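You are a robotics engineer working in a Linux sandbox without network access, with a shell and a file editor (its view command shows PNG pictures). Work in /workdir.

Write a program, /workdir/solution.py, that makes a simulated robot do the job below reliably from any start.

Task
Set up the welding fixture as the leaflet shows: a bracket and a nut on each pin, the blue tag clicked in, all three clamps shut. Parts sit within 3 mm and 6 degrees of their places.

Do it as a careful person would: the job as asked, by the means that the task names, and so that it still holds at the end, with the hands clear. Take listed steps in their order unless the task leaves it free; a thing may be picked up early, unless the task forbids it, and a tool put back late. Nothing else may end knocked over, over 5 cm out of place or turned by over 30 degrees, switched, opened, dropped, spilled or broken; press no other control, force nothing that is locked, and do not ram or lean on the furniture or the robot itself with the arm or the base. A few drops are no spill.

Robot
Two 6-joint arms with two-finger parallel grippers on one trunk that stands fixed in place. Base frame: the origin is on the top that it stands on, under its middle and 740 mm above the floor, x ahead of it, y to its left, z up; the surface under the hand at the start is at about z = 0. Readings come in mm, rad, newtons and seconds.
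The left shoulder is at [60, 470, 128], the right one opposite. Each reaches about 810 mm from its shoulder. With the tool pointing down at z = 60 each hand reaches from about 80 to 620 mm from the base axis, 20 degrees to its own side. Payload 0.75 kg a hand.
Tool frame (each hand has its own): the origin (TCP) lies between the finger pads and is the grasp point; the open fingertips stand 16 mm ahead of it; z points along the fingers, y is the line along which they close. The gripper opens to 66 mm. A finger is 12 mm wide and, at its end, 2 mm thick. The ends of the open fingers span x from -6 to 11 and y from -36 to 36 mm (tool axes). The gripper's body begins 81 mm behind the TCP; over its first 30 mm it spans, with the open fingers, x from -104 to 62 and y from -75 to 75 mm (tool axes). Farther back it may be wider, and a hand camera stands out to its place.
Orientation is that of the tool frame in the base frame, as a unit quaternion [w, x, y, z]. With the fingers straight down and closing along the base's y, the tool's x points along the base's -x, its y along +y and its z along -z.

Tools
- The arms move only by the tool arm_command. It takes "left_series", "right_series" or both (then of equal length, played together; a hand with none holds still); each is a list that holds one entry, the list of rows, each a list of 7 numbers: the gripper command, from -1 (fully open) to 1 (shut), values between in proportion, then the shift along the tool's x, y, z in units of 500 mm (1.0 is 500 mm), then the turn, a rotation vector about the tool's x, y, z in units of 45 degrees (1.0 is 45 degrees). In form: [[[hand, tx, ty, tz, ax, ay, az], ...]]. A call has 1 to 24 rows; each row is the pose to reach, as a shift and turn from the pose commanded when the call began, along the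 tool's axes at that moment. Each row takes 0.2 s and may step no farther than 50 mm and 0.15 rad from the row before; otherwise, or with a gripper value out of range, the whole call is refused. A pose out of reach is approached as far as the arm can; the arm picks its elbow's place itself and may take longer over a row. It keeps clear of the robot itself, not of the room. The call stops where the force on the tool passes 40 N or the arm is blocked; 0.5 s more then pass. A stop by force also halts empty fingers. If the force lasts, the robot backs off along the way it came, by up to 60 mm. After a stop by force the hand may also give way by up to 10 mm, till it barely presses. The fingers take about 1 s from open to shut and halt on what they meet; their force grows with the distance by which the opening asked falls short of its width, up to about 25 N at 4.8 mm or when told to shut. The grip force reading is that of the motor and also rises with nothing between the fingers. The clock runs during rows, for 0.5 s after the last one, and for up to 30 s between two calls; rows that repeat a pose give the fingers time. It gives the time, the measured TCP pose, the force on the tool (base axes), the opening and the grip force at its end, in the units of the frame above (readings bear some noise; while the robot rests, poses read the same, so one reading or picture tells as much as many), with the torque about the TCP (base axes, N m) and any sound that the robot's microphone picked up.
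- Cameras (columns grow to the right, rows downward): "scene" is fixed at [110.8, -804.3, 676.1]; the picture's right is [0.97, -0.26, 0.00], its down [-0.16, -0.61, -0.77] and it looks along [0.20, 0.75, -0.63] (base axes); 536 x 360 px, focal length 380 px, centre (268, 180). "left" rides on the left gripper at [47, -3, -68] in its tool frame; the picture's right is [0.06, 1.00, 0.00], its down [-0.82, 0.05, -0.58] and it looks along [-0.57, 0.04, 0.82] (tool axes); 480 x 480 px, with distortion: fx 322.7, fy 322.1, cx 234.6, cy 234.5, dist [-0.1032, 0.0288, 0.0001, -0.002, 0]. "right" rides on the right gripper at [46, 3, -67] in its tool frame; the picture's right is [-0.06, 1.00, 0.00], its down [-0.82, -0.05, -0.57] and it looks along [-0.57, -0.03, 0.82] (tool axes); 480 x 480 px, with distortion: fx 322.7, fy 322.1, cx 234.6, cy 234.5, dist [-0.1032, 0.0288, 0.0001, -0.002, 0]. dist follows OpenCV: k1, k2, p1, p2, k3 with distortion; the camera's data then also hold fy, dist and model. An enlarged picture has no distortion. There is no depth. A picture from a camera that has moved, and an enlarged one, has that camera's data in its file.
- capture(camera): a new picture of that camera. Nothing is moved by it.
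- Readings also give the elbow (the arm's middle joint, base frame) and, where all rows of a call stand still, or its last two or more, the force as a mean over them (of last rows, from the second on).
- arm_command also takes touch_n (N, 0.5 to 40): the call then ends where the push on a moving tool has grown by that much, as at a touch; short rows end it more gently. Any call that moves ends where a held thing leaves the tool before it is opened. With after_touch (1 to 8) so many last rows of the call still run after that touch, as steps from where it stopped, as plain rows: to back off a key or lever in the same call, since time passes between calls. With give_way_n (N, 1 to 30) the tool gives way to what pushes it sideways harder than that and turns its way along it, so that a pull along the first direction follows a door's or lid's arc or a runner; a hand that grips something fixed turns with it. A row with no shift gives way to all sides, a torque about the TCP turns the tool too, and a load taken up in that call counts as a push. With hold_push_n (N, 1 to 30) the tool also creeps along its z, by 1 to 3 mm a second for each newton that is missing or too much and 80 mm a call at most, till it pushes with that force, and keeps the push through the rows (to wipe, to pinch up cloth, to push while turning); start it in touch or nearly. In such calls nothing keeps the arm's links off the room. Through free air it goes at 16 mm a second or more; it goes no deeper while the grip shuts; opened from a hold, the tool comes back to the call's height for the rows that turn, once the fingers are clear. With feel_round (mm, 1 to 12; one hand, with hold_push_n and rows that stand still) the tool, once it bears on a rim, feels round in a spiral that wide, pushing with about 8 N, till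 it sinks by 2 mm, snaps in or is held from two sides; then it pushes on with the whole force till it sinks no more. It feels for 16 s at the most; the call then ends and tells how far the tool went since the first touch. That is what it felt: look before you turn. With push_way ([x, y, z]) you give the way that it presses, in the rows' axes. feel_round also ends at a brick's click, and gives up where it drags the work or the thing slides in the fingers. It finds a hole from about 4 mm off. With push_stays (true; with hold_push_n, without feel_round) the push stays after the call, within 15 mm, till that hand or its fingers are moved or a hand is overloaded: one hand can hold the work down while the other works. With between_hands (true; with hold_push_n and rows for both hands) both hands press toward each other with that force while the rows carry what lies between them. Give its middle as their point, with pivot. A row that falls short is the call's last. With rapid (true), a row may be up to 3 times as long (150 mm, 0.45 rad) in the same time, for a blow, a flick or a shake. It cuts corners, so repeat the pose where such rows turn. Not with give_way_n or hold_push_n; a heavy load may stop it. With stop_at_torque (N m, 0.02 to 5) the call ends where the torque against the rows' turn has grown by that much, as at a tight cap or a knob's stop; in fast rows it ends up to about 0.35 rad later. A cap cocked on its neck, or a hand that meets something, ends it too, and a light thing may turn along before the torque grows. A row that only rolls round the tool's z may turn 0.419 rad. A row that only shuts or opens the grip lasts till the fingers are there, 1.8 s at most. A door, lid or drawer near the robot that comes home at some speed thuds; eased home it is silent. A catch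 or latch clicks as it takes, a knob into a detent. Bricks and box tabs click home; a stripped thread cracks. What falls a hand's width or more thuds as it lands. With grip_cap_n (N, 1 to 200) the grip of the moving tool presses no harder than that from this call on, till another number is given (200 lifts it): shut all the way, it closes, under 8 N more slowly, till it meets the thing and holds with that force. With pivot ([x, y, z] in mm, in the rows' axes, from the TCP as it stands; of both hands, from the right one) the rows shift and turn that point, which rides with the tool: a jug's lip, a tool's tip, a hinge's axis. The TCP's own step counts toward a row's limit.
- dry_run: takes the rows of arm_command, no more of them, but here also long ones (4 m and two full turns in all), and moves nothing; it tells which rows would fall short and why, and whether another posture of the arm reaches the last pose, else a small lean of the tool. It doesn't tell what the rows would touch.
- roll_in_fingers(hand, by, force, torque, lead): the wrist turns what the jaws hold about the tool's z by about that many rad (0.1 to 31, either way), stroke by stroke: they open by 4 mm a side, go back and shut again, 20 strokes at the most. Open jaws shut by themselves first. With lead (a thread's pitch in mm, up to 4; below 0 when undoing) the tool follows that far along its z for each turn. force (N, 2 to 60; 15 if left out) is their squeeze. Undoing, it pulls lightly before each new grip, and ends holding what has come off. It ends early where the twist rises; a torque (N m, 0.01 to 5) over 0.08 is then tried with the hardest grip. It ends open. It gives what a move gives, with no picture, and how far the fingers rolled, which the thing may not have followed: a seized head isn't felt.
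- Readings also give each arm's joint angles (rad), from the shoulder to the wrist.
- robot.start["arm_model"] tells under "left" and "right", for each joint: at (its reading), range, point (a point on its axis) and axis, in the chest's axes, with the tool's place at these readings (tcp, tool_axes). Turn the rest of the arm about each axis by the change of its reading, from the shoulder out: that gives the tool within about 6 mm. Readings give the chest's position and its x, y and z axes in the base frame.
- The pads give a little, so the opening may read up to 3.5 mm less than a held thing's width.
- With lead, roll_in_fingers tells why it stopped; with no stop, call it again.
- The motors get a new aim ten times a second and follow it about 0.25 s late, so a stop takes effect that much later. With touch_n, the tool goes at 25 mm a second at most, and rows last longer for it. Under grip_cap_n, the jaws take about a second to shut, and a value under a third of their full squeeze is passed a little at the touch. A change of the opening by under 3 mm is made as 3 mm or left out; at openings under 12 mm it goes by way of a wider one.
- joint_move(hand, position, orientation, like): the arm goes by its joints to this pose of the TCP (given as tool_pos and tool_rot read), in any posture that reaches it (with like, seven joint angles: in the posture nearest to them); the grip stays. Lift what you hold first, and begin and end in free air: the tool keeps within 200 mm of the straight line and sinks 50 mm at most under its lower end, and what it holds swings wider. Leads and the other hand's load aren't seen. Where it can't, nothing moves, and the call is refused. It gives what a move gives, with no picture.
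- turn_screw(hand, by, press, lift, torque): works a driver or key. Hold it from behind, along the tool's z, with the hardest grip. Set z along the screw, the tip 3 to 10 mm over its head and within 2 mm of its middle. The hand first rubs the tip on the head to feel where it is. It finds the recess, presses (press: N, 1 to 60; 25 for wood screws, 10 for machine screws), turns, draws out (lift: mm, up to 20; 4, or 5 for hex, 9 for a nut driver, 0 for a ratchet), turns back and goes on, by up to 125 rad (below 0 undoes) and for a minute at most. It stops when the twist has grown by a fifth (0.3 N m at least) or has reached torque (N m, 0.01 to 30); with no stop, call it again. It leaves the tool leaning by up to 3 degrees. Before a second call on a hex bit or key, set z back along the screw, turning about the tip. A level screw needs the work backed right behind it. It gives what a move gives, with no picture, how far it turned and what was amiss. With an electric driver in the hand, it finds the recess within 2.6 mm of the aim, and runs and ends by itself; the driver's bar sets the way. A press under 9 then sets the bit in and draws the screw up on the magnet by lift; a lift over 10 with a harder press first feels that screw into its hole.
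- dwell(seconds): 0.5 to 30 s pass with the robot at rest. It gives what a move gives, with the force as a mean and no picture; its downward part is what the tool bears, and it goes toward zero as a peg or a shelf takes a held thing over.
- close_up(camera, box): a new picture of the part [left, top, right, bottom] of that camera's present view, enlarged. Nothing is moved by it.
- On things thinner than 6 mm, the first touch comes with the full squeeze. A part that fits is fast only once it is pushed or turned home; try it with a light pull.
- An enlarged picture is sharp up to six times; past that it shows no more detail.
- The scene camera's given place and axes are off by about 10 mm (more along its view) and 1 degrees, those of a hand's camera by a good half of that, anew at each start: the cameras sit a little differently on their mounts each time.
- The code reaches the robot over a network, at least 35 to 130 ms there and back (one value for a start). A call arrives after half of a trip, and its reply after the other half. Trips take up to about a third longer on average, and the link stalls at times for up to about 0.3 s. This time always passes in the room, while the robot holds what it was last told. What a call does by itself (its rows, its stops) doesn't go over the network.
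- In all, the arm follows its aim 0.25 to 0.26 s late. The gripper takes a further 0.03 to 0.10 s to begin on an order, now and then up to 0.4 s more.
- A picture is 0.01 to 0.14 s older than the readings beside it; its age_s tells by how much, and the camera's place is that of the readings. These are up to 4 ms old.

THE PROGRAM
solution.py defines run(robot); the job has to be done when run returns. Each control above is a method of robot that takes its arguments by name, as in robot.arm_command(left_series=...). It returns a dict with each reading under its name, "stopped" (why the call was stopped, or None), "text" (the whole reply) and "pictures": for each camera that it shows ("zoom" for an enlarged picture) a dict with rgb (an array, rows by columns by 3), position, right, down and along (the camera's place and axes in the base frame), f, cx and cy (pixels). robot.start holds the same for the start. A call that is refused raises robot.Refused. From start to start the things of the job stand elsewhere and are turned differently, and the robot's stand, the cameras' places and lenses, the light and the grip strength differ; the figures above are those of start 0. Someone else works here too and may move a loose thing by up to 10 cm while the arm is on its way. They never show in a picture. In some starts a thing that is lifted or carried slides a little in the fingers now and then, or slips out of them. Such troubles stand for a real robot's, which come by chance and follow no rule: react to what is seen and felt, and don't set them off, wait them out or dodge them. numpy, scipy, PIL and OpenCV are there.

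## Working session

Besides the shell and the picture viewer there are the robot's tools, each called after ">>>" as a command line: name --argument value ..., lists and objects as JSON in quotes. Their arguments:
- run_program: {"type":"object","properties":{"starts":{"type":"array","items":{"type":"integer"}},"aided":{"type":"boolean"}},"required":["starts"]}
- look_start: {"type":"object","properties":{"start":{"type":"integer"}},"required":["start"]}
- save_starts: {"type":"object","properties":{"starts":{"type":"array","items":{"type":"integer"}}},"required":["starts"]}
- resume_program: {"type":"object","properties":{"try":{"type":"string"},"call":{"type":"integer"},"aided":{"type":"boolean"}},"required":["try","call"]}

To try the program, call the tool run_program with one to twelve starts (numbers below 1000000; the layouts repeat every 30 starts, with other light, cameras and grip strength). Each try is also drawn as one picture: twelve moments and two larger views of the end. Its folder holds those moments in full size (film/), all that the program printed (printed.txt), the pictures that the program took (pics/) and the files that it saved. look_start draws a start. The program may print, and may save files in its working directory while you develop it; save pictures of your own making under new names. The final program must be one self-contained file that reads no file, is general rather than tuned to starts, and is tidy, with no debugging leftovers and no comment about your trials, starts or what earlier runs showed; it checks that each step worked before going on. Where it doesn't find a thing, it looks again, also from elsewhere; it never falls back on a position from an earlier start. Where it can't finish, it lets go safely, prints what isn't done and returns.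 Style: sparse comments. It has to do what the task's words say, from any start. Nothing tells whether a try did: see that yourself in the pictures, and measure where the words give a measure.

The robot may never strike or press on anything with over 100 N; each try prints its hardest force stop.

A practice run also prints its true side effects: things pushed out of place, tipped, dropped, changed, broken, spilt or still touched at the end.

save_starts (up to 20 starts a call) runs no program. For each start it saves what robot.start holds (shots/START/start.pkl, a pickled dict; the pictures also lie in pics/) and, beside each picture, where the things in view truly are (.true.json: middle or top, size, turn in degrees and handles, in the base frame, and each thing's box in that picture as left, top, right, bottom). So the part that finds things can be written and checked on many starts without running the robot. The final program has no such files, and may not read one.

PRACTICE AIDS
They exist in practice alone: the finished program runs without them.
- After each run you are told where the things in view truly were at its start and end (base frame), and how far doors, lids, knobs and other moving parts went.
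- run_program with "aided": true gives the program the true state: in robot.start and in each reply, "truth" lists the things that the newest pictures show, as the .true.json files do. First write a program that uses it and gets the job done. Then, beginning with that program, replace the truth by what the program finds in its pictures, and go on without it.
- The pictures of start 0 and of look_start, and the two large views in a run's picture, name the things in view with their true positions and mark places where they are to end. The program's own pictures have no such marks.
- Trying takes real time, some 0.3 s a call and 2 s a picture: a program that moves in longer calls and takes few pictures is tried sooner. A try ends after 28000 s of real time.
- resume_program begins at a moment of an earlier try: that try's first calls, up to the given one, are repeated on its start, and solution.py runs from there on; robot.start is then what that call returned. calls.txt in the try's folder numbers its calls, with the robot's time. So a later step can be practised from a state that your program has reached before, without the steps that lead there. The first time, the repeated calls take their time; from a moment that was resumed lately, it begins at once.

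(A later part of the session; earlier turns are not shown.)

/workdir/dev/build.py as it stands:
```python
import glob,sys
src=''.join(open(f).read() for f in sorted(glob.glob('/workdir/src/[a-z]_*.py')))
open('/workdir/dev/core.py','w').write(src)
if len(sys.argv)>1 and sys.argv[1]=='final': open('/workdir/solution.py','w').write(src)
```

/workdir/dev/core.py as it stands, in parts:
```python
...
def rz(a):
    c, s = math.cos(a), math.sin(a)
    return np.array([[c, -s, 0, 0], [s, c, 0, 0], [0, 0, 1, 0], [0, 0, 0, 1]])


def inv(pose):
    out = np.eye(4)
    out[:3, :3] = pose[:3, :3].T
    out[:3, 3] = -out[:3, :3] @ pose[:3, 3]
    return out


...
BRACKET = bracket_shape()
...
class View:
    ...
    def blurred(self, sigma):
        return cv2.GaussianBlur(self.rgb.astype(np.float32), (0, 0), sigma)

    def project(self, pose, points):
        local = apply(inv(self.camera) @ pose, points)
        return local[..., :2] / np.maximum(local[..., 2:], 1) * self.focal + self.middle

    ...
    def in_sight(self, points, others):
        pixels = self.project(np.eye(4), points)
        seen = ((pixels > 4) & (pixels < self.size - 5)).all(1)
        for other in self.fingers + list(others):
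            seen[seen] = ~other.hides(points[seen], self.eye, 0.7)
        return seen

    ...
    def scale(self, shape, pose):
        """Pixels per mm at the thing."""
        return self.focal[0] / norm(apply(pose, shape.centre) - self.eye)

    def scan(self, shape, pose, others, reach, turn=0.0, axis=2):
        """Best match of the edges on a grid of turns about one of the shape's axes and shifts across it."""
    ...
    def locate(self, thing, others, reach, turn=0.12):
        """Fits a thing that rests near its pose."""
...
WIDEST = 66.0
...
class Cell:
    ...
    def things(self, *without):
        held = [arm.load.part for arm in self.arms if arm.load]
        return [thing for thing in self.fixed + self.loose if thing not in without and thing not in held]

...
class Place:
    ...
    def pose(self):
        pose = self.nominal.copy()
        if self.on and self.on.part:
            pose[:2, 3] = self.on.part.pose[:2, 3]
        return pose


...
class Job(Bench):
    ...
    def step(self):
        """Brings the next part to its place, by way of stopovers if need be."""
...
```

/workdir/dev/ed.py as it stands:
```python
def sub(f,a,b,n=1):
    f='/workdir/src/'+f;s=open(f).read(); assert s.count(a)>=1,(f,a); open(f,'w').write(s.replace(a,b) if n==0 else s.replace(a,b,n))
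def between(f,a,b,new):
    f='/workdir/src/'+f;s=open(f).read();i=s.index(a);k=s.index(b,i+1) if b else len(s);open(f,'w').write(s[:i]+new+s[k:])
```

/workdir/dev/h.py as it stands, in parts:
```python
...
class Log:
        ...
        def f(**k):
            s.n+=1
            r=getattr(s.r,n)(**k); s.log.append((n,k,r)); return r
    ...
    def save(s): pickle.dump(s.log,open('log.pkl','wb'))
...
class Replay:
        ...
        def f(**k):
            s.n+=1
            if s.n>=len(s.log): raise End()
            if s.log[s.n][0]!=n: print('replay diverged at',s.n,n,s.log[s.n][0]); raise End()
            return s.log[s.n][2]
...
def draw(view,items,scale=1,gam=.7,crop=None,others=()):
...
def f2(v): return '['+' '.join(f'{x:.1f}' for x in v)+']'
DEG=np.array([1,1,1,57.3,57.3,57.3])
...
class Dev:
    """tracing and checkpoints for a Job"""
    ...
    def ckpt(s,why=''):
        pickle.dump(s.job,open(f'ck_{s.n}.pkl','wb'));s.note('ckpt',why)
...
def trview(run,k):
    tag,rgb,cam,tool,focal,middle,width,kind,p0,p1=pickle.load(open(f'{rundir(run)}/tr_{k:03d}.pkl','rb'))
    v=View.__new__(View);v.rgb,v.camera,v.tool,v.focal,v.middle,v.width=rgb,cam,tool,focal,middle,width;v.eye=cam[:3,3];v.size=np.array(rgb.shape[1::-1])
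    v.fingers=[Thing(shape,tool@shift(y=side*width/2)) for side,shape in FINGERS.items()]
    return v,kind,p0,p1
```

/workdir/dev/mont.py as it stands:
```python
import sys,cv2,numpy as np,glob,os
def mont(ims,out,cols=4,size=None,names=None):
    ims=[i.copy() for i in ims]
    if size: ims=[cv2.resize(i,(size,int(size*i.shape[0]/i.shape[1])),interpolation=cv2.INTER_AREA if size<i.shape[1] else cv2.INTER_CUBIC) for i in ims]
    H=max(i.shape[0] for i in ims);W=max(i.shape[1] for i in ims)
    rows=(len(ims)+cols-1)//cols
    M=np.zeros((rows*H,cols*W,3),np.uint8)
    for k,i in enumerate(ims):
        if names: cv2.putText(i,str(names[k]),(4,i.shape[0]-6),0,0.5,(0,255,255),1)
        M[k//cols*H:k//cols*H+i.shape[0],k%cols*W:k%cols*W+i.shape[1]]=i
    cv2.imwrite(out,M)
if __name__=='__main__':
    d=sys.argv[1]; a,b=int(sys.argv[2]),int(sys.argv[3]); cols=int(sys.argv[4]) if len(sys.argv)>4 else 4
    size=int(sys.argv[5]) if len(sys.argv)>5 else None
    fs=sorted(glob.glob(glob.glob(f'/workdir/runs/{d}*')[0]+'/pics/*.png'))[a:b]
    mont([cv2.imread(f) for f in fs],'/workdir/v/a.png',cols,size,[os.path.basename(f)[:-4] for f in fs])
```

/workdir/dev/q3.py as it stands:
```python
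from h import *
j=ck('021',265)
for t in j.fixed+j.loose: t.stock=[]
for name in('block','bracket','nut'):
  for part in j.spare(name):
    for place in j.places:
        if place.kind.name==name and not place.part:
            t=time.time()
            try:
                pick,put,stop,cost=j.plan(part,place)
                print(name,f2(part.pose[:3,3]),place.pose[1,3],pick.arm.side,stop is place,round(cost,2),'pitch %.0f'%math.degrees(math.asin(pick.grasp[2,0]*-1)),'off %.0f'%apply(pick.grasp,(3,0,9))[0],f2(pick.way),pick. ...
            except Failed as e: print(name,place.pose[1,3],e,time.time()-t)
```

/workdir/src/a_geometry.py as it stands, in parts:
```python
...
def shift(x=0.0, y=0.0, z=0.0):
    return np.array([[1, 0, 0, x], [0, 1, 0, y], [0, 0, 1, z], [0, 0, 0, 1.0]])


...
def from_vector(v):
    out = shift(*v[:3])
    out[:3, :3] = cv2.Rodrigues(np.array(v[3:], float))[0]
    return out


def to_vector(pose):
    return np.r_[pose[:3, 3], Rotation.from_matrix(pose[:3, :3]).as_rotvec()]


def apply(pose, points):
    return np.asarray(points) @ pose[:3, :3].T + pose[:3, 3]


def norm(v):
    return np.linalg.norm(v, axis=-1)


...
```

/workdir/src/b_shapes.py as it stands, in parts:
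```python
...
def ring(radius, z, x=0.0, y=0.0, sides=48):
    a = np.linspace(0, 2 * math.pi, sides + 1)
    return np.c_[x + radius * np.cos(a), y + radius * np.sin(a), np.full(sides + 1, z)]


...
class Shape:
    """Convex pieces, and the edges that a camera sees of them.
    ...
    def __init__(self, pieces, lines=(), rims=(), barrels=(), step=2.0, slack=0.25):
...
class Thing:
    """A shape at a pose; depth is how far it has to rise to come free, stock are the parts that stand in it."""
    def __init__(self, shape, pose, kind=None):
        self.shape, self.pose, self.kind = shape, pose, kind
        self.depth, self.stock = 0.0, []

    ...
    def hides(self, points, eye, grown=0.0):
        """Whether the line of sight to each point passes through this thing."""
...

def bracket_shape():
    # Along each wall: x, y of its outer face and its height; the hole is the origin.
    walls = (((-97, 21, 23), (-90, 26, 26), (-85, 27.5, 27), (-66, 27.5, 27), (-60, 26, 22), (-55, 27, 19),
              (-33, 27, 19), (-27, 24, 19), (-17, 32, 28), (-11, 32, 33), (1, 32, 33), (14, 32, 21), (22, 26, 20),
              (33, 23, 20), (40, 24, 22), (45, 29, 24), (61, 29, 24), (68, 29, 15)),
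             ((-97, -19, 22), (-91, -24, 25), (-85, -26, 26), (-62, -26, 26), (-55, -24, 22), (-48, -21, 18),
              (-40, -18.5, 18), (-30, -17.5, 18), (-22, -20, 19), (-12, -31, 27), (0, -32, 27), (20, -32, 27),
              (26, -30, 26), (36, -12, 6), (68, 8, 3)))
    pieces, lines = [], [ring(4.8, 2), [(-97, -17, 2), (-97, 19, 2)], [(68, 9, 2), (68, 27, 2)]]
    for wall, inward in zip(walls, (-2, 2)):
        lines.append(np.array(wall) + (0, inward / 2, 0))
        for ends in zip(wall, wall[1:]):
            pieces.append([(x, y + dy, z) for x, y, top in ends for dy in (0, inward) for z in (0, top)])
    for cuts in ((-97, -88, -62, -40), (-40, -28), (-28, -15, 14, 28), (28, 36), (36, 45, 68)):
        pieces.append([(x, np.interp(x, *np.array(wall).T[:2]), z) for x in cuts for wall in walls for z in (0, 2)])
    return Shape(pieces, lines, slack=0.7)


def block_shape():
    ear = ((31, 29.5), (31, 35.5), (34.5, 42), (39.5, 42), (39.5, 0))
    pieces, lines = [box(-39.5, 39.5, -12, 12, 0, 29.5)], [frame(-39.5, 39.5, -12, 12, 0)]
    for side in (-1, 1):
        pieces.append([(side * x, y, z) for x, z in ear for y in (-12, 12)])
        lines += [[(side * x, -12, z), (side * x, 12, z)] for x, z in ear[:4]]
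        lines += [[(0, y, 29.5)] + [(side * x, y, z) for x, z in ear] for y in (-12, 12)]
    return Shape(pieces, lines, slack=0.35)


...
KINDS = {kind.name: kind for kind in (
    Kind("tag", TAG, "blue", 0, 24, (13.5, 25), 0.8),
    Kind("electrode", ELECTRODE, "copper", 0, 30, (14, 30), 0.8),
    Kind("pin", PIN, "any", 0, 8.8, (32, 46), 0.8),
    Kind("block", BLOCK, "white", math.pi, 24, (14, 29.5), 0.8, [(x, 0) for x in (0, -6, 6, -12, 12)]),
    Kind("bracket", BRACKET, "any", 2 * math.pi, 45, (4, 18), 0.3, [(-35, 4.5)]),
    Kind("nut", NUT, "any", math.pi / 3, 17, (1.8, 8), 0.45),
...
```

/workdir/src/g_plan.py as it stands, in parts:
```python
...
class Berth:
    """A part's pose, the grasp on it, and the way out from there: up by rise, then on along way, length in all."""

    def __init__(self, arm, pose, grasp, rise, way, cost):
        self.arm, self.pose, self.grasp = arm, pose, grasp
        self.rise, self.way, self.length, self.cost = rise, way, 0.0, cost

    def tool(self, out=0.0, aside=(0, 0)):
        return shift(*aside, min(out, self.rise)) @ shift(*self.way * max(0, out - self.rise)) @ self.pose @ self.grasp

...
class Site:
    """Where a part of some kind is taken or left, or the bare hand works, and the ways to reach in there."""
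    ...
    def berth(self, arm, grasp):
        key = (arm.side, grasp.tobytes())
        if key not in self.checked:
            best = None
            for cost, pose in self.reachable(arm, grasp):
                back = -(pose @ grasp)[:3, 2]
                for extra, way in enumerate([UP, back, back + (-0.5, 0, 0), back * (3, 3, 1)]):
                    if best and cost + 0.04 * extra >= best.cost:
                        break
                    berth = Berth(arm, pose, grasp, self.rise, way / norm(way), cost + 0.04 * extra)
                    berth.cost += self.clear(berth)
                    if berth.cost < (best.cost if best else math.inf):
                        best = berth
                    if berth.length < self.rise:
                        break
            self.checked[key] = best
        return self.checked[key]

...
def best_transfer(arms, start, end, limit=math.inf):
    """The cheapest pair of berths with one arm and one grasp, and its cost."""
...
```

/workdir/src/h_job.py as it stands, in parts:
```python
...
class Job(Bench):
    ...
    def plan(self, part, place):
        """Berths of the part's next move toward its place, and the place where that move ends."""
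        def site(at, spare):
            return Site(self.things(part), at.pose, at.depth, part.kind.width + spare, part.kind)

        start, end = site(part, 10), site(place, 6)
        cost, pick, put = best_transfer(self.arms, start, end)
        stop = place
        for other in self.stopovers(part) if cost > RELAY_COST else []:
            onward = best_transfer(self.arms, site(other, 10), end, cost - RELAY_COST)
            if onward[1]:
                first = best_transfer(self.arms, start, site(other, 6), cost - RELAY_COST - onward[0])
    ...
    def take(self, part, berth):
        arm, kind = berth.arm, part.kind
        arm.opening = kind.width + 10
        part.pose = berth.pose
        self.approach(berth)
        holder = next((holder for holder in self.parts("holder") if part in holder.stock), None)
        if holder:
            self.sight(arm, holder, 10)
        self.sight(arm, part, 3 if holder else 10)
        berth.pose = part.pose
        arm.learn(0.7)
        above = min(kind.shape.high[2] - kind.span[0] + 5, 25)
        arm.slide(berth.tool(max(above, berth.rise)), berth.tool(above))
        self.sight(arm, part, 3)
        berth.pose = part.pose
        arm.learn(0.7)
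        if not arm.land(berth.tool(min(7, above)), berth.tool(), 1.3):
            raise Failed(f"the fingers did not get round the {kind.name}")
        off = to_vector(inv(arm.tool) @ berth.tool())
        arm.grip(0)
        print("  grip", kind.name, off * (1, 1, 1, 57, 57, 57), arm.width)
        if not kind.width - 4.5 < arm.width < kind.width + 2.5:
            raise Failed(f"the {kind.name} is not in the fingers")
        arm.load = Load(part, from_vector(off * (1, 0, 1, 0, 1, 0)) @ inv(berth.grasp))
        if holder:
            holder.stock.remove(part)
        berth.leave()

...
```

View /workdir/v/a.png

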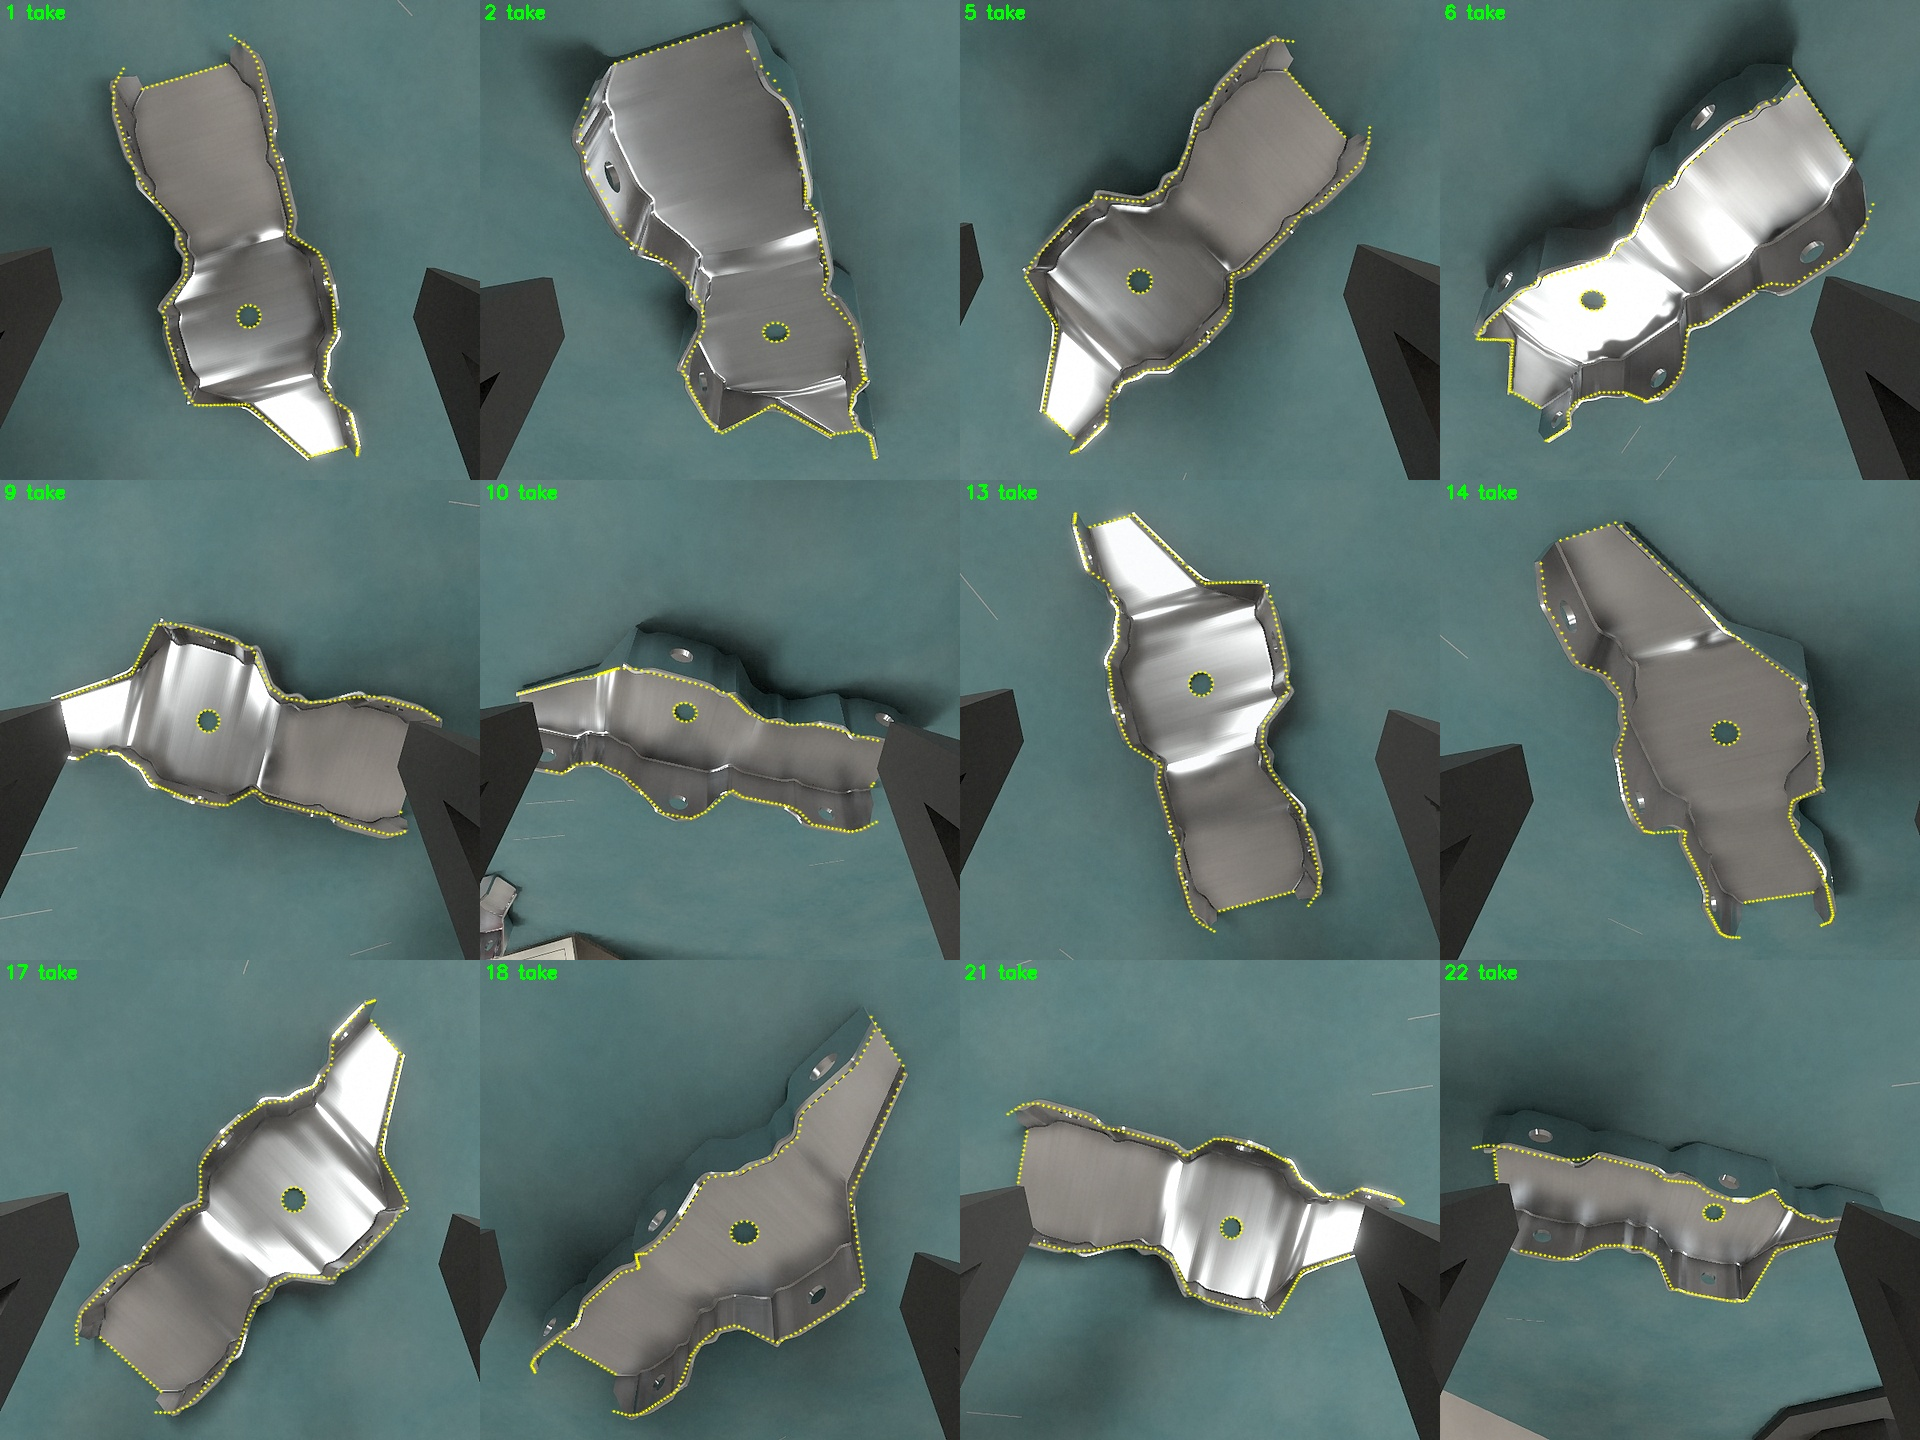

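```bash
cd /workdir/dev; cat > t2.py <<'E'
from h import *
from scipy.optimize import least_squares
from scipy.ndimage import map_coordinates,distance_transform_edt as edt
W=[np.array(((-97, 21, 23), (-90, 26, 26), (-85, 27.5, 27), (-66, 27.5, 27), (-60, 26, 22), (-55, 27, 19),
              (-33, 27, 19), (-27, 24, 19), (-17, 32, 28), (-11, 32, 33), (1, 32, 33), (14, 32, 21), (22, 26, 20),
              (33, 23, 20), (40, 24, 22), (45, 29, 24), (61, 29, 24), (68, 29, 15)),float),
   np.array(((-97, -19, 22), (-91, -24, 25), (-85, -26, 26), (-62, -26, 26), (-55, -24, 22), (-48, -21, 18),
              (-40, -18.5, 18), (-30, -17.5, 18), (-22, -20, 19), (-12, -31, 27), (0, -32, 27), (20, -32, 27),
              (26, -30, 26), (36, -12, 6), (68, 8, 3)),float)]
W[0][:,1]+=1;W[1][:,1]-=1
W+= [np.array([(-97, -17, 2), (-97, 19, 2)],float), np.array([(68, 9, 2), (68, 27, 2)],float)]
V=[]
for run,ks in(('029',range(1,23)),('028',(1,2,5,7,9))):
  for k in ks:
    v,kind,p0,p1=trview(run,k)
    r,g,b=cv2.split(v.blurred(.7));teal=(g-r)/(g+r+12);m=(teal<.1).astype(np.uint8)
    m=cv2.morphologyEx(m,cv2.MORPH_CLOSE,np.ones((3,3)))
    sd=np.where(m>0,-(edt(m)-.5),edt(1-m)-.5)
    V.append((v,p1,cv2.GaussianBlur(sd,(0,0),.7)))
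x0=np.concatenate([w.ravel() for w in W]);n=len(x0)
def unpack(x):
    o=[];i=0
    for w in W: o.append(x[i:i+w.size].reshape(-1,3));i+=w.size
    return o
CN=[np.maximum(2,np.round(norm(np.diff(w,axis=0))/2.5)).astype(int) for w in W]
def pts(x):
    return np.concatenate([a+(b-a)*((np.arange(c)+.5)/c)[:,None] for w,cn in zip(unpack(x),CN) for a,b,c in zip(w,w[1:],cn)]+[ring(4.8,2)[:-1:2]])
P0=pts(x0);vis=[]
for v,p,sd in V:
    Wd=apply(p,P0);s=v.in_sight(Wd,[]);lift=Wd+4*(v.eye-Wd)/norm(v.eye-Wd)[:,None]
    s&=~Thing(BRACKET,p).hides(lift,v.eye,0);vis.append(s)
def res(x):
    P=pts(x[:n]);o=[]
    for i,(v,p,sd) in enumerate(V):
        d=x[n+6*i:n+6*i+6];q=p@from_vector(d*(1,1,1,.01,.01,.01));u=v.project(q,P[vis[i]])
        w=np.r_[np.ones(len(P)-24),np.full(24,2.)][vis[i]]
        o+=[w*map_coordinates(sd,u[:,::-1].T,order=1,mode='nearest')/v.scale(BRACKET,p),d/(3,3,1,.5,.5,3)]
    return np.concatenate(o+[(x[:n]-x0)/6])
from scipy.sparse import lil_matrix
x=np.r_[x0,np.zeros(6*len(V))];m=len(res(x));S=lil_matrix((m,len(x)),dtype=int);S[:,:n]=1;r=0
for i in range(len(V)):
    c=vis[i].sum()+6;S[r:r+c,n+6*i:n+6*i+6]=1;r+=c
for fs in(1.5,.6):
    s=least_squares(res,x,loss='cauchy',f_scale=fs,jac_sparsity=S,diff_step=None,max_nfev=25,x_scale=1.);x=s.x;print(np.median(abs(s.fun)))
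for w in unpack(x[:n]): print([tuple(float(round(c*2)/2) for c in p) for p in w])
print(x[n:].reshape(-1,6).mean(0),x[n:].reshape(-1,6).std(0))
ims=[]
for i in (0,1,5,9,13,17,21,23):
    v,p,sd=V[i];im=draw(v,[]);q=p@from_vector(x[n+6*i:n+6*i+6]*(1,1,1,.01,.01,.01))
    for u in v.project(q,pts(x[:n])[vis[i]]): cv2.circle(im,tuple(np.round(u*4).astype(int).tolist()),3,(0,255,255),-1,cv2.LINE_AA,2)
    ims.append(im)
mont(ims,'/workdir/v/a.png',4,480)
E
time python3 t2.py
```

```text
0.23429337792733929
0.19797804540832564
[(-94.5, 23.0, 23.0), (-89.0, 25.5, 27.0), (-84.5, 28.5, 26.5), (-65.5, 29.0, 27.0), (-58.0, 26.0, 24.0), (-54.5, 28.5, 18.5), (-33.0, 28.5, 18.5), (-26.0, 26.0, 17.5), (-15.5, 32.5, 27.5), (-11.0, 33.0, 33.0), (0.5, 33.0, 33.5), (15.0, 33.0, 21.5), (23.0, 27.5, 22.0), (33.0, 24.5, 20.5), (40.0, 25.0, 22.5), (45.5, 30.5, 24.5), (61.0, 29.5, 24.5), (68.0, 29.0, 15.5)]
[(-95.0, -20.0, 21.5), (-92.0, -24.5, 26.5), (-83.0, -27.5, 26.0), (-63.0, -27.0, 26.5), (-54.5, -26.0, 22.0), (-48.5, -22.5, 18.0), (-40.5, -19.0, 18.5), (-30.5, -20.0, 18.5), (-22.5, -22.5, 19.0), (-14.0, -31.5, 27.0), (1.0, -33.0, 27.0), (19.5, -32.5, 26.5), (25.5, -31.0, 26.0), (36.5, -12.5, 7.5), (68.0, 7.0, 4.0)]
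[(-97.5, -16.5, 2.0), (-97.5, 19.0, 1.5)]
[(69.0, 9.0, 3.5), (68.0, 27.5, 2.0)]
[-0.18  0.07 -0.12  0.02  0.04 -0.11] [0.29 0.26 0.36 0.12 0.32 0.57]
real	0m19.306s
user	0m18.972s
sys	0m0.349s
```

View /workdir/v/a.png

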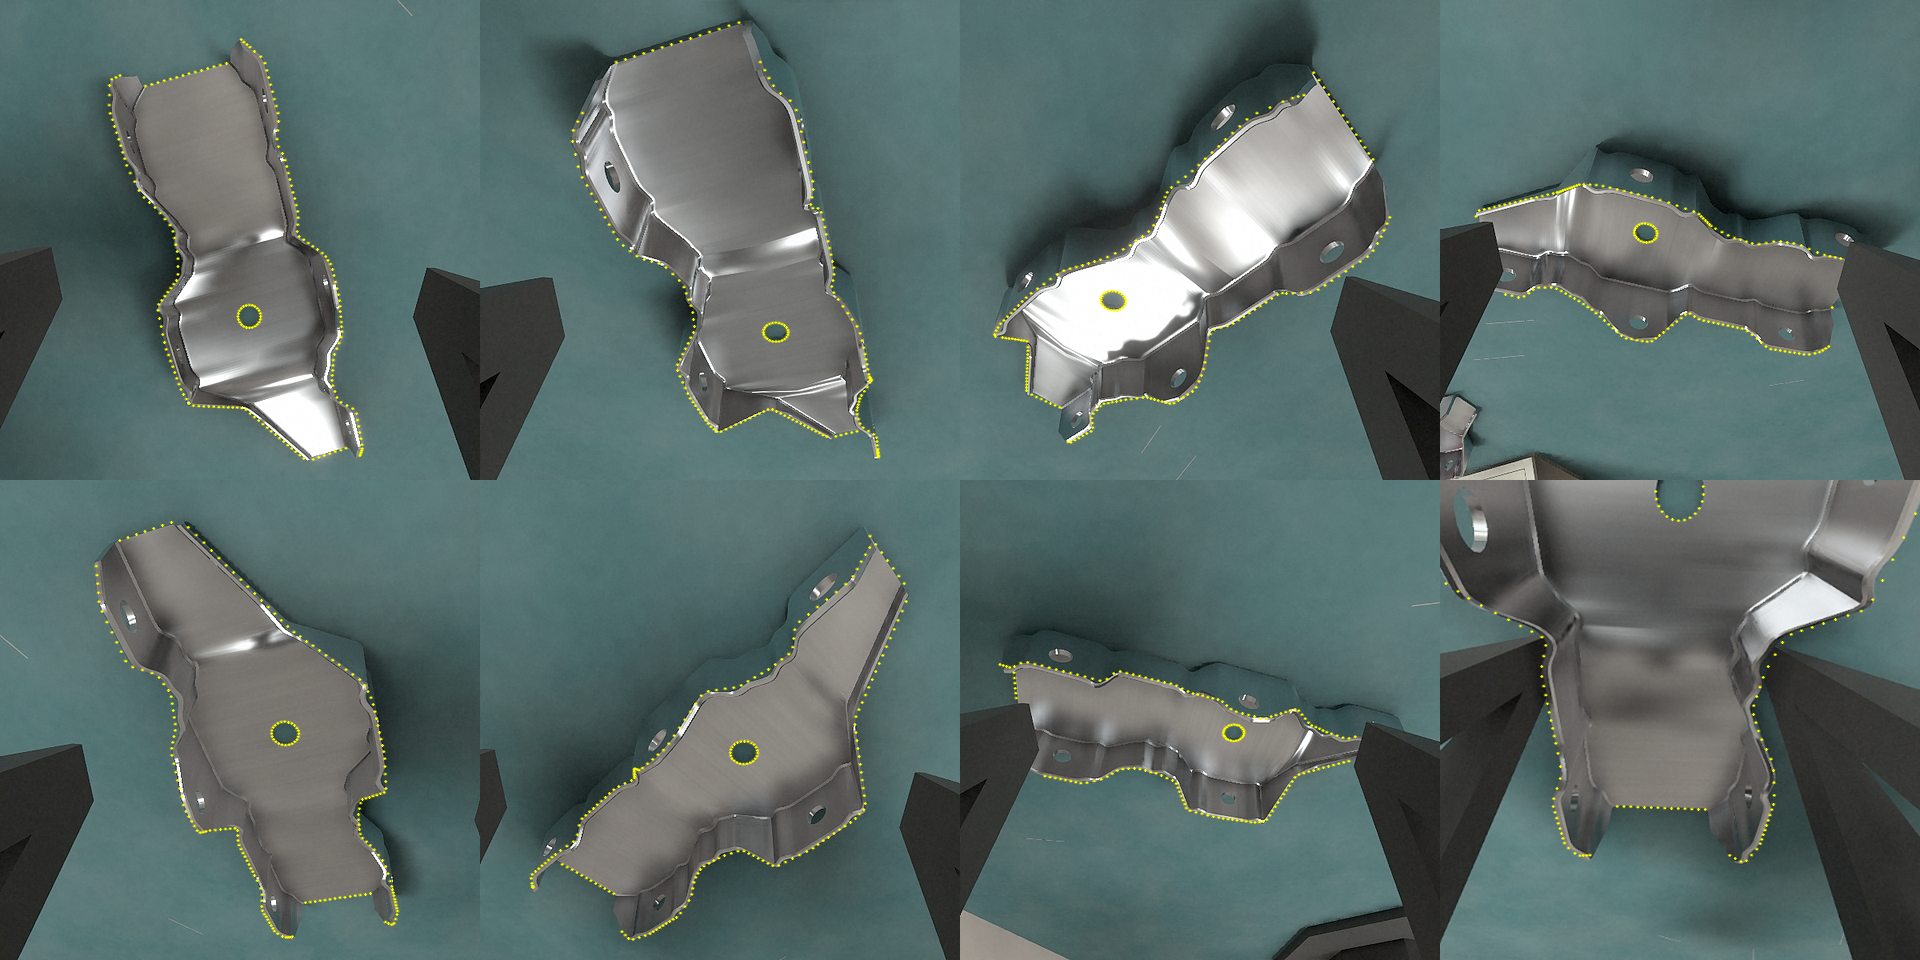

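```bash
cd /workdir/dev; cat > e1.py <<'E'
from ed import *
between('b_shapes.py','def bracket_shape','def block_shape','''def bracket_shape():
    # Along each wall: x, y of its outer face and its height; the hole is the origin.
    walls = (((-94.5, 23, 23), (-89, 25.5, 27), (-84.5, 28.5, 26.5), (-65.5, 29, 27), (-58, 26, 24), (-54.5, 28.5, 18.5),
              (-33, 28.5, 18.5), (-26, 26, 17.5), (-15.5, 32.5, 27.5), (-11, 33, 33), (0.5, 33, 33.5), (15, 33, 21.5),
              (23, 27.5, 22), (33, 24.5, 20.5), (40, 25, 22.5), (45.5, 30.5, 24.5), (61, 29.5, 24.5), (68, 29, 15.5)),
             ((-95, -20, 21.5), (-92, -24.5, 26.5), (-83, -27.5, 26), (-63, -27, 26.5), (-54.5, -26, 22),
              (-48.5, -22.5, 18), (-40.5, -19, 18.5), (-30.5, -20, 18.5), (-22.5, -22.5, 19), (-14, -31.5, 27),
              (1, -33, 27), (19.5, -32.5, 26.5), (25.5, -31, 26), (36.5, -12.5, 7.5), (68, 7, 4)))
    pieces, lines = [], [*walls, [(-97.5, -16.5, 2), (-97.5, 19, 2)], [(69, 9, 2), (68, 27.5, 2)]]
    for wall, inward in zip(walls, (-2, 2)):
        for ends in zip(wall, wall[1:]):
            pieces.append([(x, y + dy, z) for x, y, top in ends for dy in (0, inward) for z in (0, top)])
    for cuts in ((-97, -88, -62, -40), (-40, -28), (-28, -15, 14, 28), (28, 36), (36, 45, 68)):
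        pieces.append([(x, np.interp(x, *np.array(wall).T[:2]), z) for x in cuts for wall in walls for z in (0, 2)])
    return Shape(pieces, lines + [ring(4.8, 2)] * 3, slack=0.55)


''')
sub('b_shapes.py','45, (4, 18), 0.3, [(-35, 4.5)]','57, (4, 18), 0.42, [(x, 2) for x in (-28, -38, -48)]')
sub('h_job.py','arm.opening = kind.width + 10','arm.opening = berth.opening')
sub('h_job.py','''        def site(at, spare):
            return Site(self.things(part), at.pose, at.depth, part.kind.width + spare, part.kind)

        start, end = site(part, 10), site(place, 6)
        cost, pick, put = best_transfer(self.arms, start, end)
''','''        def site(at, spare):
            return Site(self.things(part), at.pose, at.depth, min(part.kind.width + spare, WIDEST), part.kind)

        start, end = site(part, 10), site(place, 6)
        cost, pick, put = best_transfer(self.arms, start, end)
        if not pick:
            start = site(part, 5)
            cost, pick, put = best_transfer(self.arms, start, end)
''')
sub('g_plan.py','''    def __init__(self, arm, pose, grasp, rise, way, cost):
        self.arm, self.pose, self.grasp = arm, pose, grasp
        self.rise, self.way, self.length, self.cost = rise, way, 0.0, cost
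''','''    def __init__(self, site, arm, pose, grasp, way, cost):
        self.arm, self.pose, self.grasp, self.opening = arm, pose, grasp, site.opening
        self.rise, self.way, self.length, self.cost = site.rise, way, 0.0, cost
''')
sub('g_plan.py','Berth(arm, pose, grasp, self.rise, way / norm(way),','Berth(self, arm, pose, grasp, way / norm(way),')
E
python3 e1.py; python3 build.py; python3 q3.py | grep brack; cat > t3.py <<'E'
from h import *
K=KINDS['bracket'];rng=np.random.default_rng(0);E=[]
for k in range(1,23):
    v,kind,p0,p1=trview('029',k)
    if k==1: ref=p1
    o=[]
    for i in range(3):
        t=Thing(K.shape,ref@shift(*rng.uniform(-4,4,2))@rz(rng.uniform(-.05,.05)),K);f=v.locate(t,[],8);o.append(to_vector(inv(ref)@f.pose)*DEG)
    E.append(o[0]);print(k,f2(np.mean(o,0)),f2(np.ptp(o,axis=0)),round(f.share,2))
print(np.std(E,0))
for k in (3,4,5):
    v,kind,p0,p1=trview('028',k)
    if k==3: p3=v.locate(Thing(K.shape,p1,K),[],4).pose;seat=inv(v.tool)@p3
    p0=v.tool@seat
    for reach,turn in ((2,0),(6,.15),(14,.4)):
        t=time.time()
        start=v.scan(K.shape,p0,[],reach,turn,axis=1)
        fit=v.fit(K.shape,p0,[],(reach,1.5,reach,.01,.04+turn,K.play),start=start,about=apply(inv(seat),(3,0,9)))
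        print(k,reach,f2(to_vector(inv(p0)@start)*DEG),f2(to_vector(inv(p0)@fit.pose)*DEG),fit.count,round(fit.share,2),round(time.time()-t,2))
E
python3 t3.py
```

```text
bracket [199.2 169.6 0.2] -100.85710718935536 left True 1.6 pitch -17 off -28 [0.1 0.7 0.7] 80 [0.0 0.0 1.0] 52 1.5s
bracket [199.2 169.6 0.2] -1.6328395666123594 left True 1.6 pitch -17 off -28 [0.1 0.7 0.7] 80 [0.0 0.0 1.0] 52 1.3s
bracket [199.2 169.6 0.2] 98.98587538008601 left True 1.6 pitch -17 off -28 [0.1 0.7 0.7] 80 [0.0 0.0 1.0] 52 1.2s
bracket [133.4 420.4 0.3] -100.85710718935536 left True 0.71 pitch 9 off -28 [0.0 0.0 1.0] 47 [0.0 0.0 1.0] 52 0.3s
bracket [133.4 420.4 0.3] -1.6328395666123594 left True 0.58 pitch -0 off -28 [0.0 0.0 1.0] 47 [0.0 0.0 1.0] 52 0.0s
bracket [133.4 420.4 0.3] 98.98587538008601 left True 0.58 pitch -0 off -28 [0.0 0.0 1.0] 47 [0.0 0.0 1.0] 52 0.0s
bracket [-46.0 298.1 0.2] -100.85710718935536 left True 0.7 pitch -9 off -28 [0.0 0.0 1.0] 47 [0.0 0.0 1.0] 52 0.3s
bracket [-46.0 298.1 0.2] -1.6328395666123594 left True 0.59 pitch -0 off -28 [0.0 0.0 1.0] 47 [0.0 0.0 1.0] 52 0.0s
bracket [-46.0 298.1 0.2] 98.98587538008601 left True 0.59 pitch -0 off -28 [0.0 0.0 1.0] 47 [0.0 0.0 1.0] 52 0.1s
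1 [-0.1 0.1 -0.3 0.0 -0.0 -0.2] [0.0 0.0 0.0 0.0 0.0 0.0] 0.77
2 [0.1 0.2 -0.3 0.0 0.0 -0.2] [0.0 0.0 0.0 0.0 0.0 0.0] 0.8
3 [0.0 0.3 -0.2 0.0 -0.0 -0.2] [0.0 0.0 0.0 0.0 0.0 0.0] 0.79
4 [-0.0 0.0 -0.3 -0.0 0.0 -0.4] [0.0 0.0 0.0 0.0 0.0 0.0] 0.82
5 [-0.2 0.4 -0.3 0.0 -0.0 -0.2] [0.0 0.0 0.0 0.0 0.0 0.0] 0.78
6 [-0.4 0.3 -0.3 -0.0 0.0 -0.6] [0.0 0.0 0.0 0.0 0.0 0.0] 0.8
7 [-0.5 0.2 -0.3 0.0 -0.0 -0.3] [0.0 0.0 0.0 0.0 0.0 0.0] 0.8
8 [-0.5 0.6 -0.2 -0.0 -0.0 -0.5] [0.0 0.0 0.0 0.0 0.0 0.0] 0.78
9 [-0.6 0.1 -0.2 0.0 -0.0 -0.1] [0.0 0.0 0.0 0.0 0.0 0.0] 0.82
10 [-0.9 0.2 -0.2 -0.0 -0.0 -0.2] [0.0 0.0 0.0 0.0 0.0 0.1] 0.71
11 [-0.6 -0.2 -0.3 0.0 -0.0 -0.1] [0.0 0.0 0.0 0.0 0.0 0.0] 0.8
12 [-0.8 -0.1 -0.1 -0.0 -0.0 -0.1] [0.0 0.0 0.0 0.0 0.0 0.0] 0.75
13 [-0.7 -0.2 -0.3 0.0 -0.0 -0.0] [0.0 0.0 0.0 0.0 0.0 0.0] 0.76
14 [-0.9 -0.1 -0.1 0.0 -0.0 -0.2] [0.0 0.1 0.0 0.0 0.0 0.2] 0.72
15 [-0.4 -0.5 -0.3 0.0 -0.0 -0.1] [0.0 0.0 0.0 0.0 0.0 0.0] 0.81
16 [-0.6 -0.4 -0.1 0.0 -0.0 -0.0] [0.0 0.0 0.0 0.0 0.0 0.0] 0.83
17 [-0.7 -0.4 -0.3 0.0 -0.0 -0.2] [0.0 0.0 0.0 0.0 0.0 0.0] 0.82
18 [-0.4 -0.7 -0.1 0.0 -0.0 -0.2] [0.0 0.0 0.0 0.0 0.0 0.0] 0.87
19 [-0.7 -0.5 -0.2 0.0 -0.0 -0.1] [0.0 0.0 0.0 0.0 0.0 0.0] 0.8
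20 [-0.4 -0.4 -0.1 0.0 0.0 -0.1] [0.0 0.0 0.0 0.0 0.0 0.0] 0.84
21 [-0.4 -0.4 -0.2 0.0 -0.0 -0.2] [0.0 0.0 0.0 0.0 0.0 0.0] 0.83
22 [-0.0 -0.2 -0.1 0.0 0.0 0.1] [0.0 0.0 0.0 0.0 0.0 0.0] 0.8
[0.3  0.33 0.08 0.02 0.02 0.15]
3 2 [0.0 0.0 -0.6 0.0 0.0 0.0] [-0.7 0.0 -3.2 -0.0 1.3 0.5] 150 0.81 0.03
3 6 [-0.1 -0.0 -2.2 -0.0 1.4 0.0] [-0.9 0.0 -3.8 -0.0 1.6 0.6] 150 0.83 0.52
3 14 [-0.7 -0.0 -3.1 -0.0 1.9 0.0] [-1.0 -0.0 -3.9 -0.0 1.6 0.5] 151 0.83 0.61
4 2 [-0.0 -0.0 -0.9 0.0 0.0 0.0] [-0.7 0.0 -3.2 -0.0 1.4 0.5] 150 0.79 0.03
4 6 [-0.1 0.0 -2.2 -0.0 1.4 0.0] [-1.0 -0.0 -3.9 -0.0 1.7 0.5] 151 0.84 0.56
4 14 [-0.7 0.0 -3.1 -0.0 1.9 0.0] [-1.0 -0.0 -3.9 -0.0 1.7 0.5] 151 0.83 0.56
5 2 [0.3 -0.0 0.6 0.0 0.0 0.0] [-0.1 -1.1 1.1 -0.0 -0.5 -2.4] 143 0.1 0.03
5 6 [-4.6 -0.0 -2.5 0.0 -0.7 -0.0] [-4.3 -0.1 -2.3 -0.0 0.1 -0.8] 168 0.17 0.56
5 14 [0.3 -0.0 1.0 0.0 -22.9 -0.0] [0.2 -1.2 -0.4 -0.0 -23.1 -1.2] 157 0.33 0.55
```

```bash
cd /workdir/dev; cat > t4.py <<'E'
from h import *
K=KINDS['bracket'];ims=[]
v,kind,p0,p1=trview('028',3)
p3=v.locate(Thing(K.shape,p1,K),[],4).pose;seat=inv(v.tool)@p3;print(p3[:3,3],p1[:3,3])
fit=v.fit(K.shape,p3,[],(6,1.5,6,.01,.2,K.play),about=apply(inv(seat),(3,0,9)))
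for p in (p3,fit.pose): ims.append(draw(v,[(K.shape,p,(0,255,255))],scale=2))
mont(ims,'/workdir/v/a.png',2,960)
E
python3 t4.py
```

```text
[128.92 421.83  27.47] [127.96 422.09  28.01]
```

View /workdir/v/a.png

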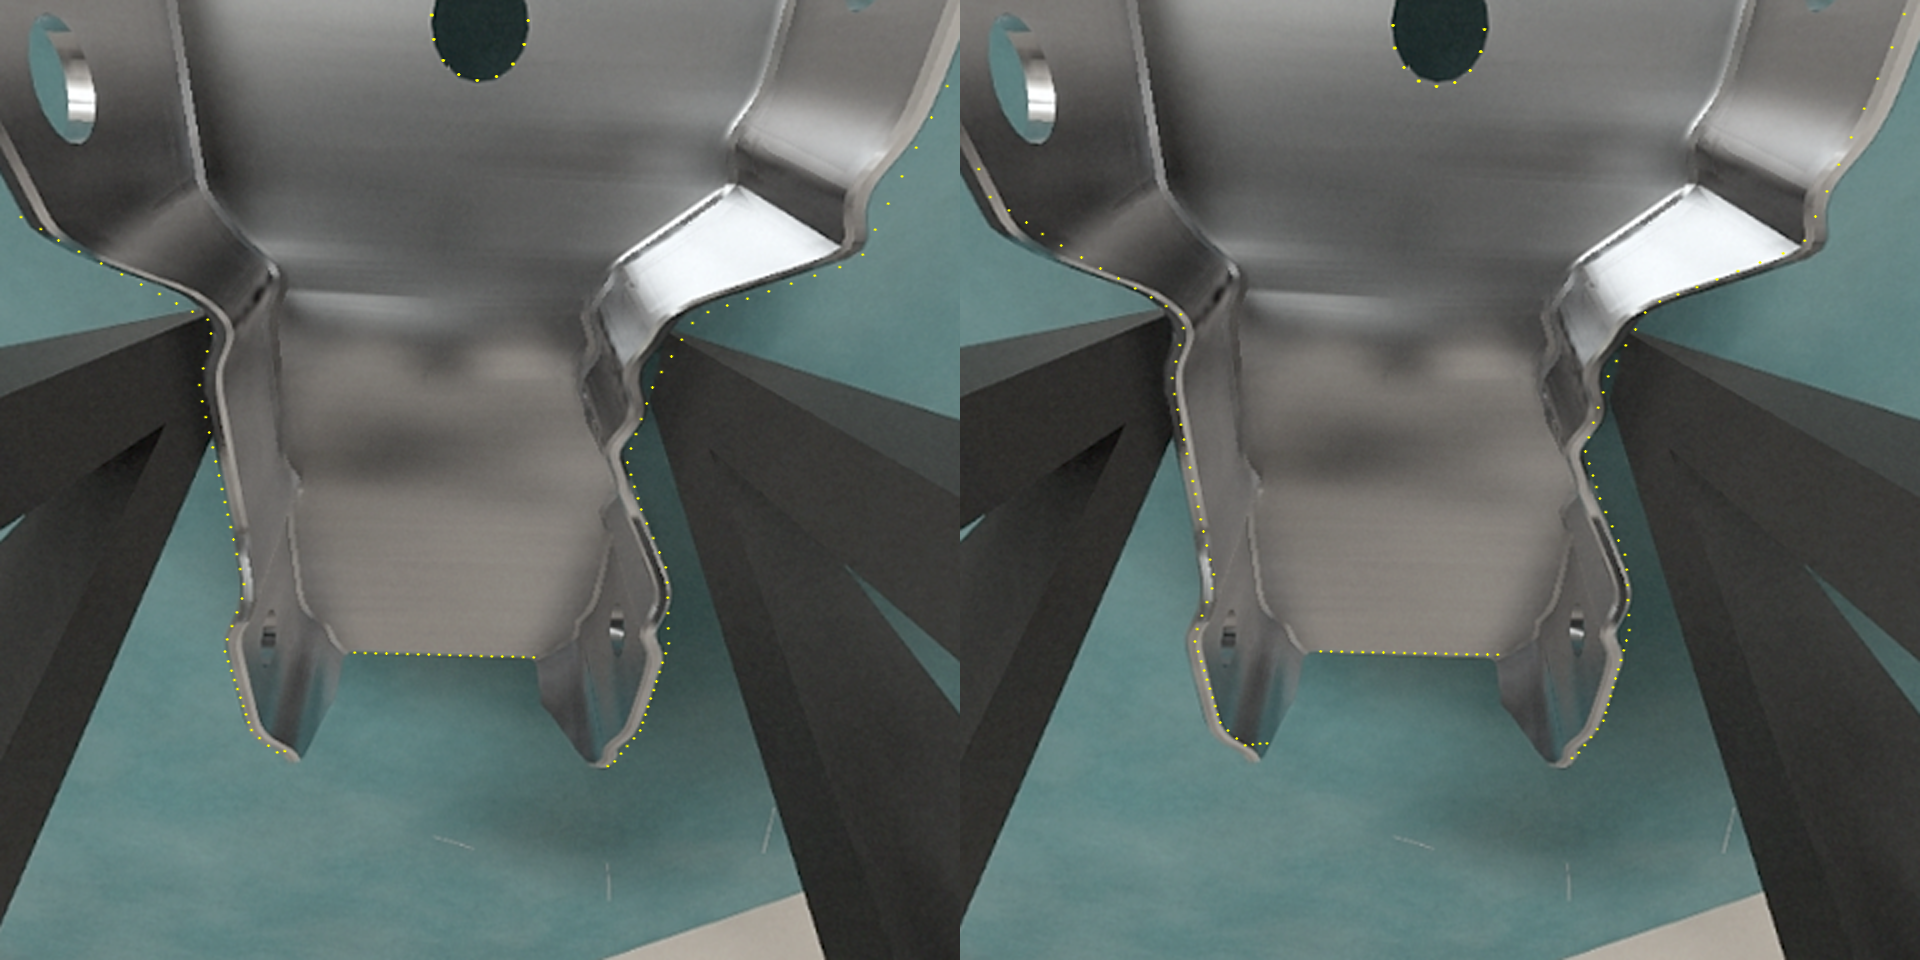

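```bash
cd /workdir/dev; cat > e1.py <<'E'
from ed import *
sub('b_shapes.py','''[], [*walls, [(-97.5''','''[], [[(-97.5''')
sub('b_shapes.py','''    for wall, inward in zip(walls, (-2, 2)):
''','''    for wall, inward in zip(walls, (-2, 2)):
        lines.append(np.array(wall) + (0, inward / 2, 0))
''')
sub('b_shapes.py','* 3, slack=0.55)','* 3, slack=0.6)')
E
python3 e1.py; python3 build.py; python3 t3.py | tail -14;cat > ../solution.py <<'E'
import sys; sys.path.insert(0,'/workdir/dev')
from h import *
def run(robot):
    D=Dev(robot,('027',308));j=D.job
    for p in j.places[4:7]: p.part.pose[:2,3]=p.on.part.pose[:2,3]
    try:
        while any(not p.part for p in j.places): j.step(); D.ckpt('step')
    finally: D.R.save()
E
```

```text
19 [-0.7 -0.8 -0.1 0.0 -0.0 0.1] [0.0 0.4 0.0 0.0 0.0 0.5] 0.89
20 [-0.4 0.3 0.0 -0.0 -0.0 -0.2] [0.0 0.0 0.0 0.0 0.0 0.0] 0.87
21 [-0.3 -0.4 -0.1 0.0 -0.0 -0.8] [0.0 0.0 0.0 0.0 0.0 0.0] 0.9
22 [-0.1 0.2 -0.1 -0.0 0.0 -0.4] [0.0 0.1 0.0 0.0 0.0 0.1] 0.87
[0.26 0.45 0.08 0.01 0.02 0.4 ]
3 2 [0.0 0.0 0.0 0.0 0.0 0.0] [-0.4 0.2 -1.7 -0.0 0.8 0.1] 152 0.93 0.04
3 6 [0.0 0.0 0.0 0.0 0.0 0.0] [-0.5 0.2 -2.0 -0.1 1.0 0.1] 152 0.93 0.6
3 14 [0.0 0.0 0.0 0.0 0.0 0.0] [-0.5 0.2 -2.0 -0.1 1.0 0.1] 152 0.91 0.62
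4 2 [-0.0 0.0 0.0 0.0 0.0 0.0] [-0.4 0.1 -1.6 -0.0 0.8 0.1] 152 0.93 0.04
4 6 [-0.2 0.0 -1.3 -0.0 0.7 0.0] [-0.5 0.2 -2.1 -0.1 1.0 0.1] 152 0.93 0.61
4 14 [-0.0 0.0 0.0 0.0 0.0 0.0] [-0.5 0.2 -2.0 -0.1 1.0 0.1] 152 0.92 0.53
5 2 [-0.9 -0.0 -0.9 0.0 0.0 0.0] [-0.0 -1.3 0.4 -0.0 0.0 -3.1] 150 0.12 0.03
5 6 [-4.4 0.0 -1.3 0.0 -1.4 0.0] [-4.3 -0.5 -1.4 -0.0 -0.7 -0.7] 175 0.18 0.61
5 14 [1.2 0.0 3.3 0.0 -22.9 -0.0] [0.2 -1.4 -1.2 -0.0 -22.8 -1.4] 163 0.34 0.67
```

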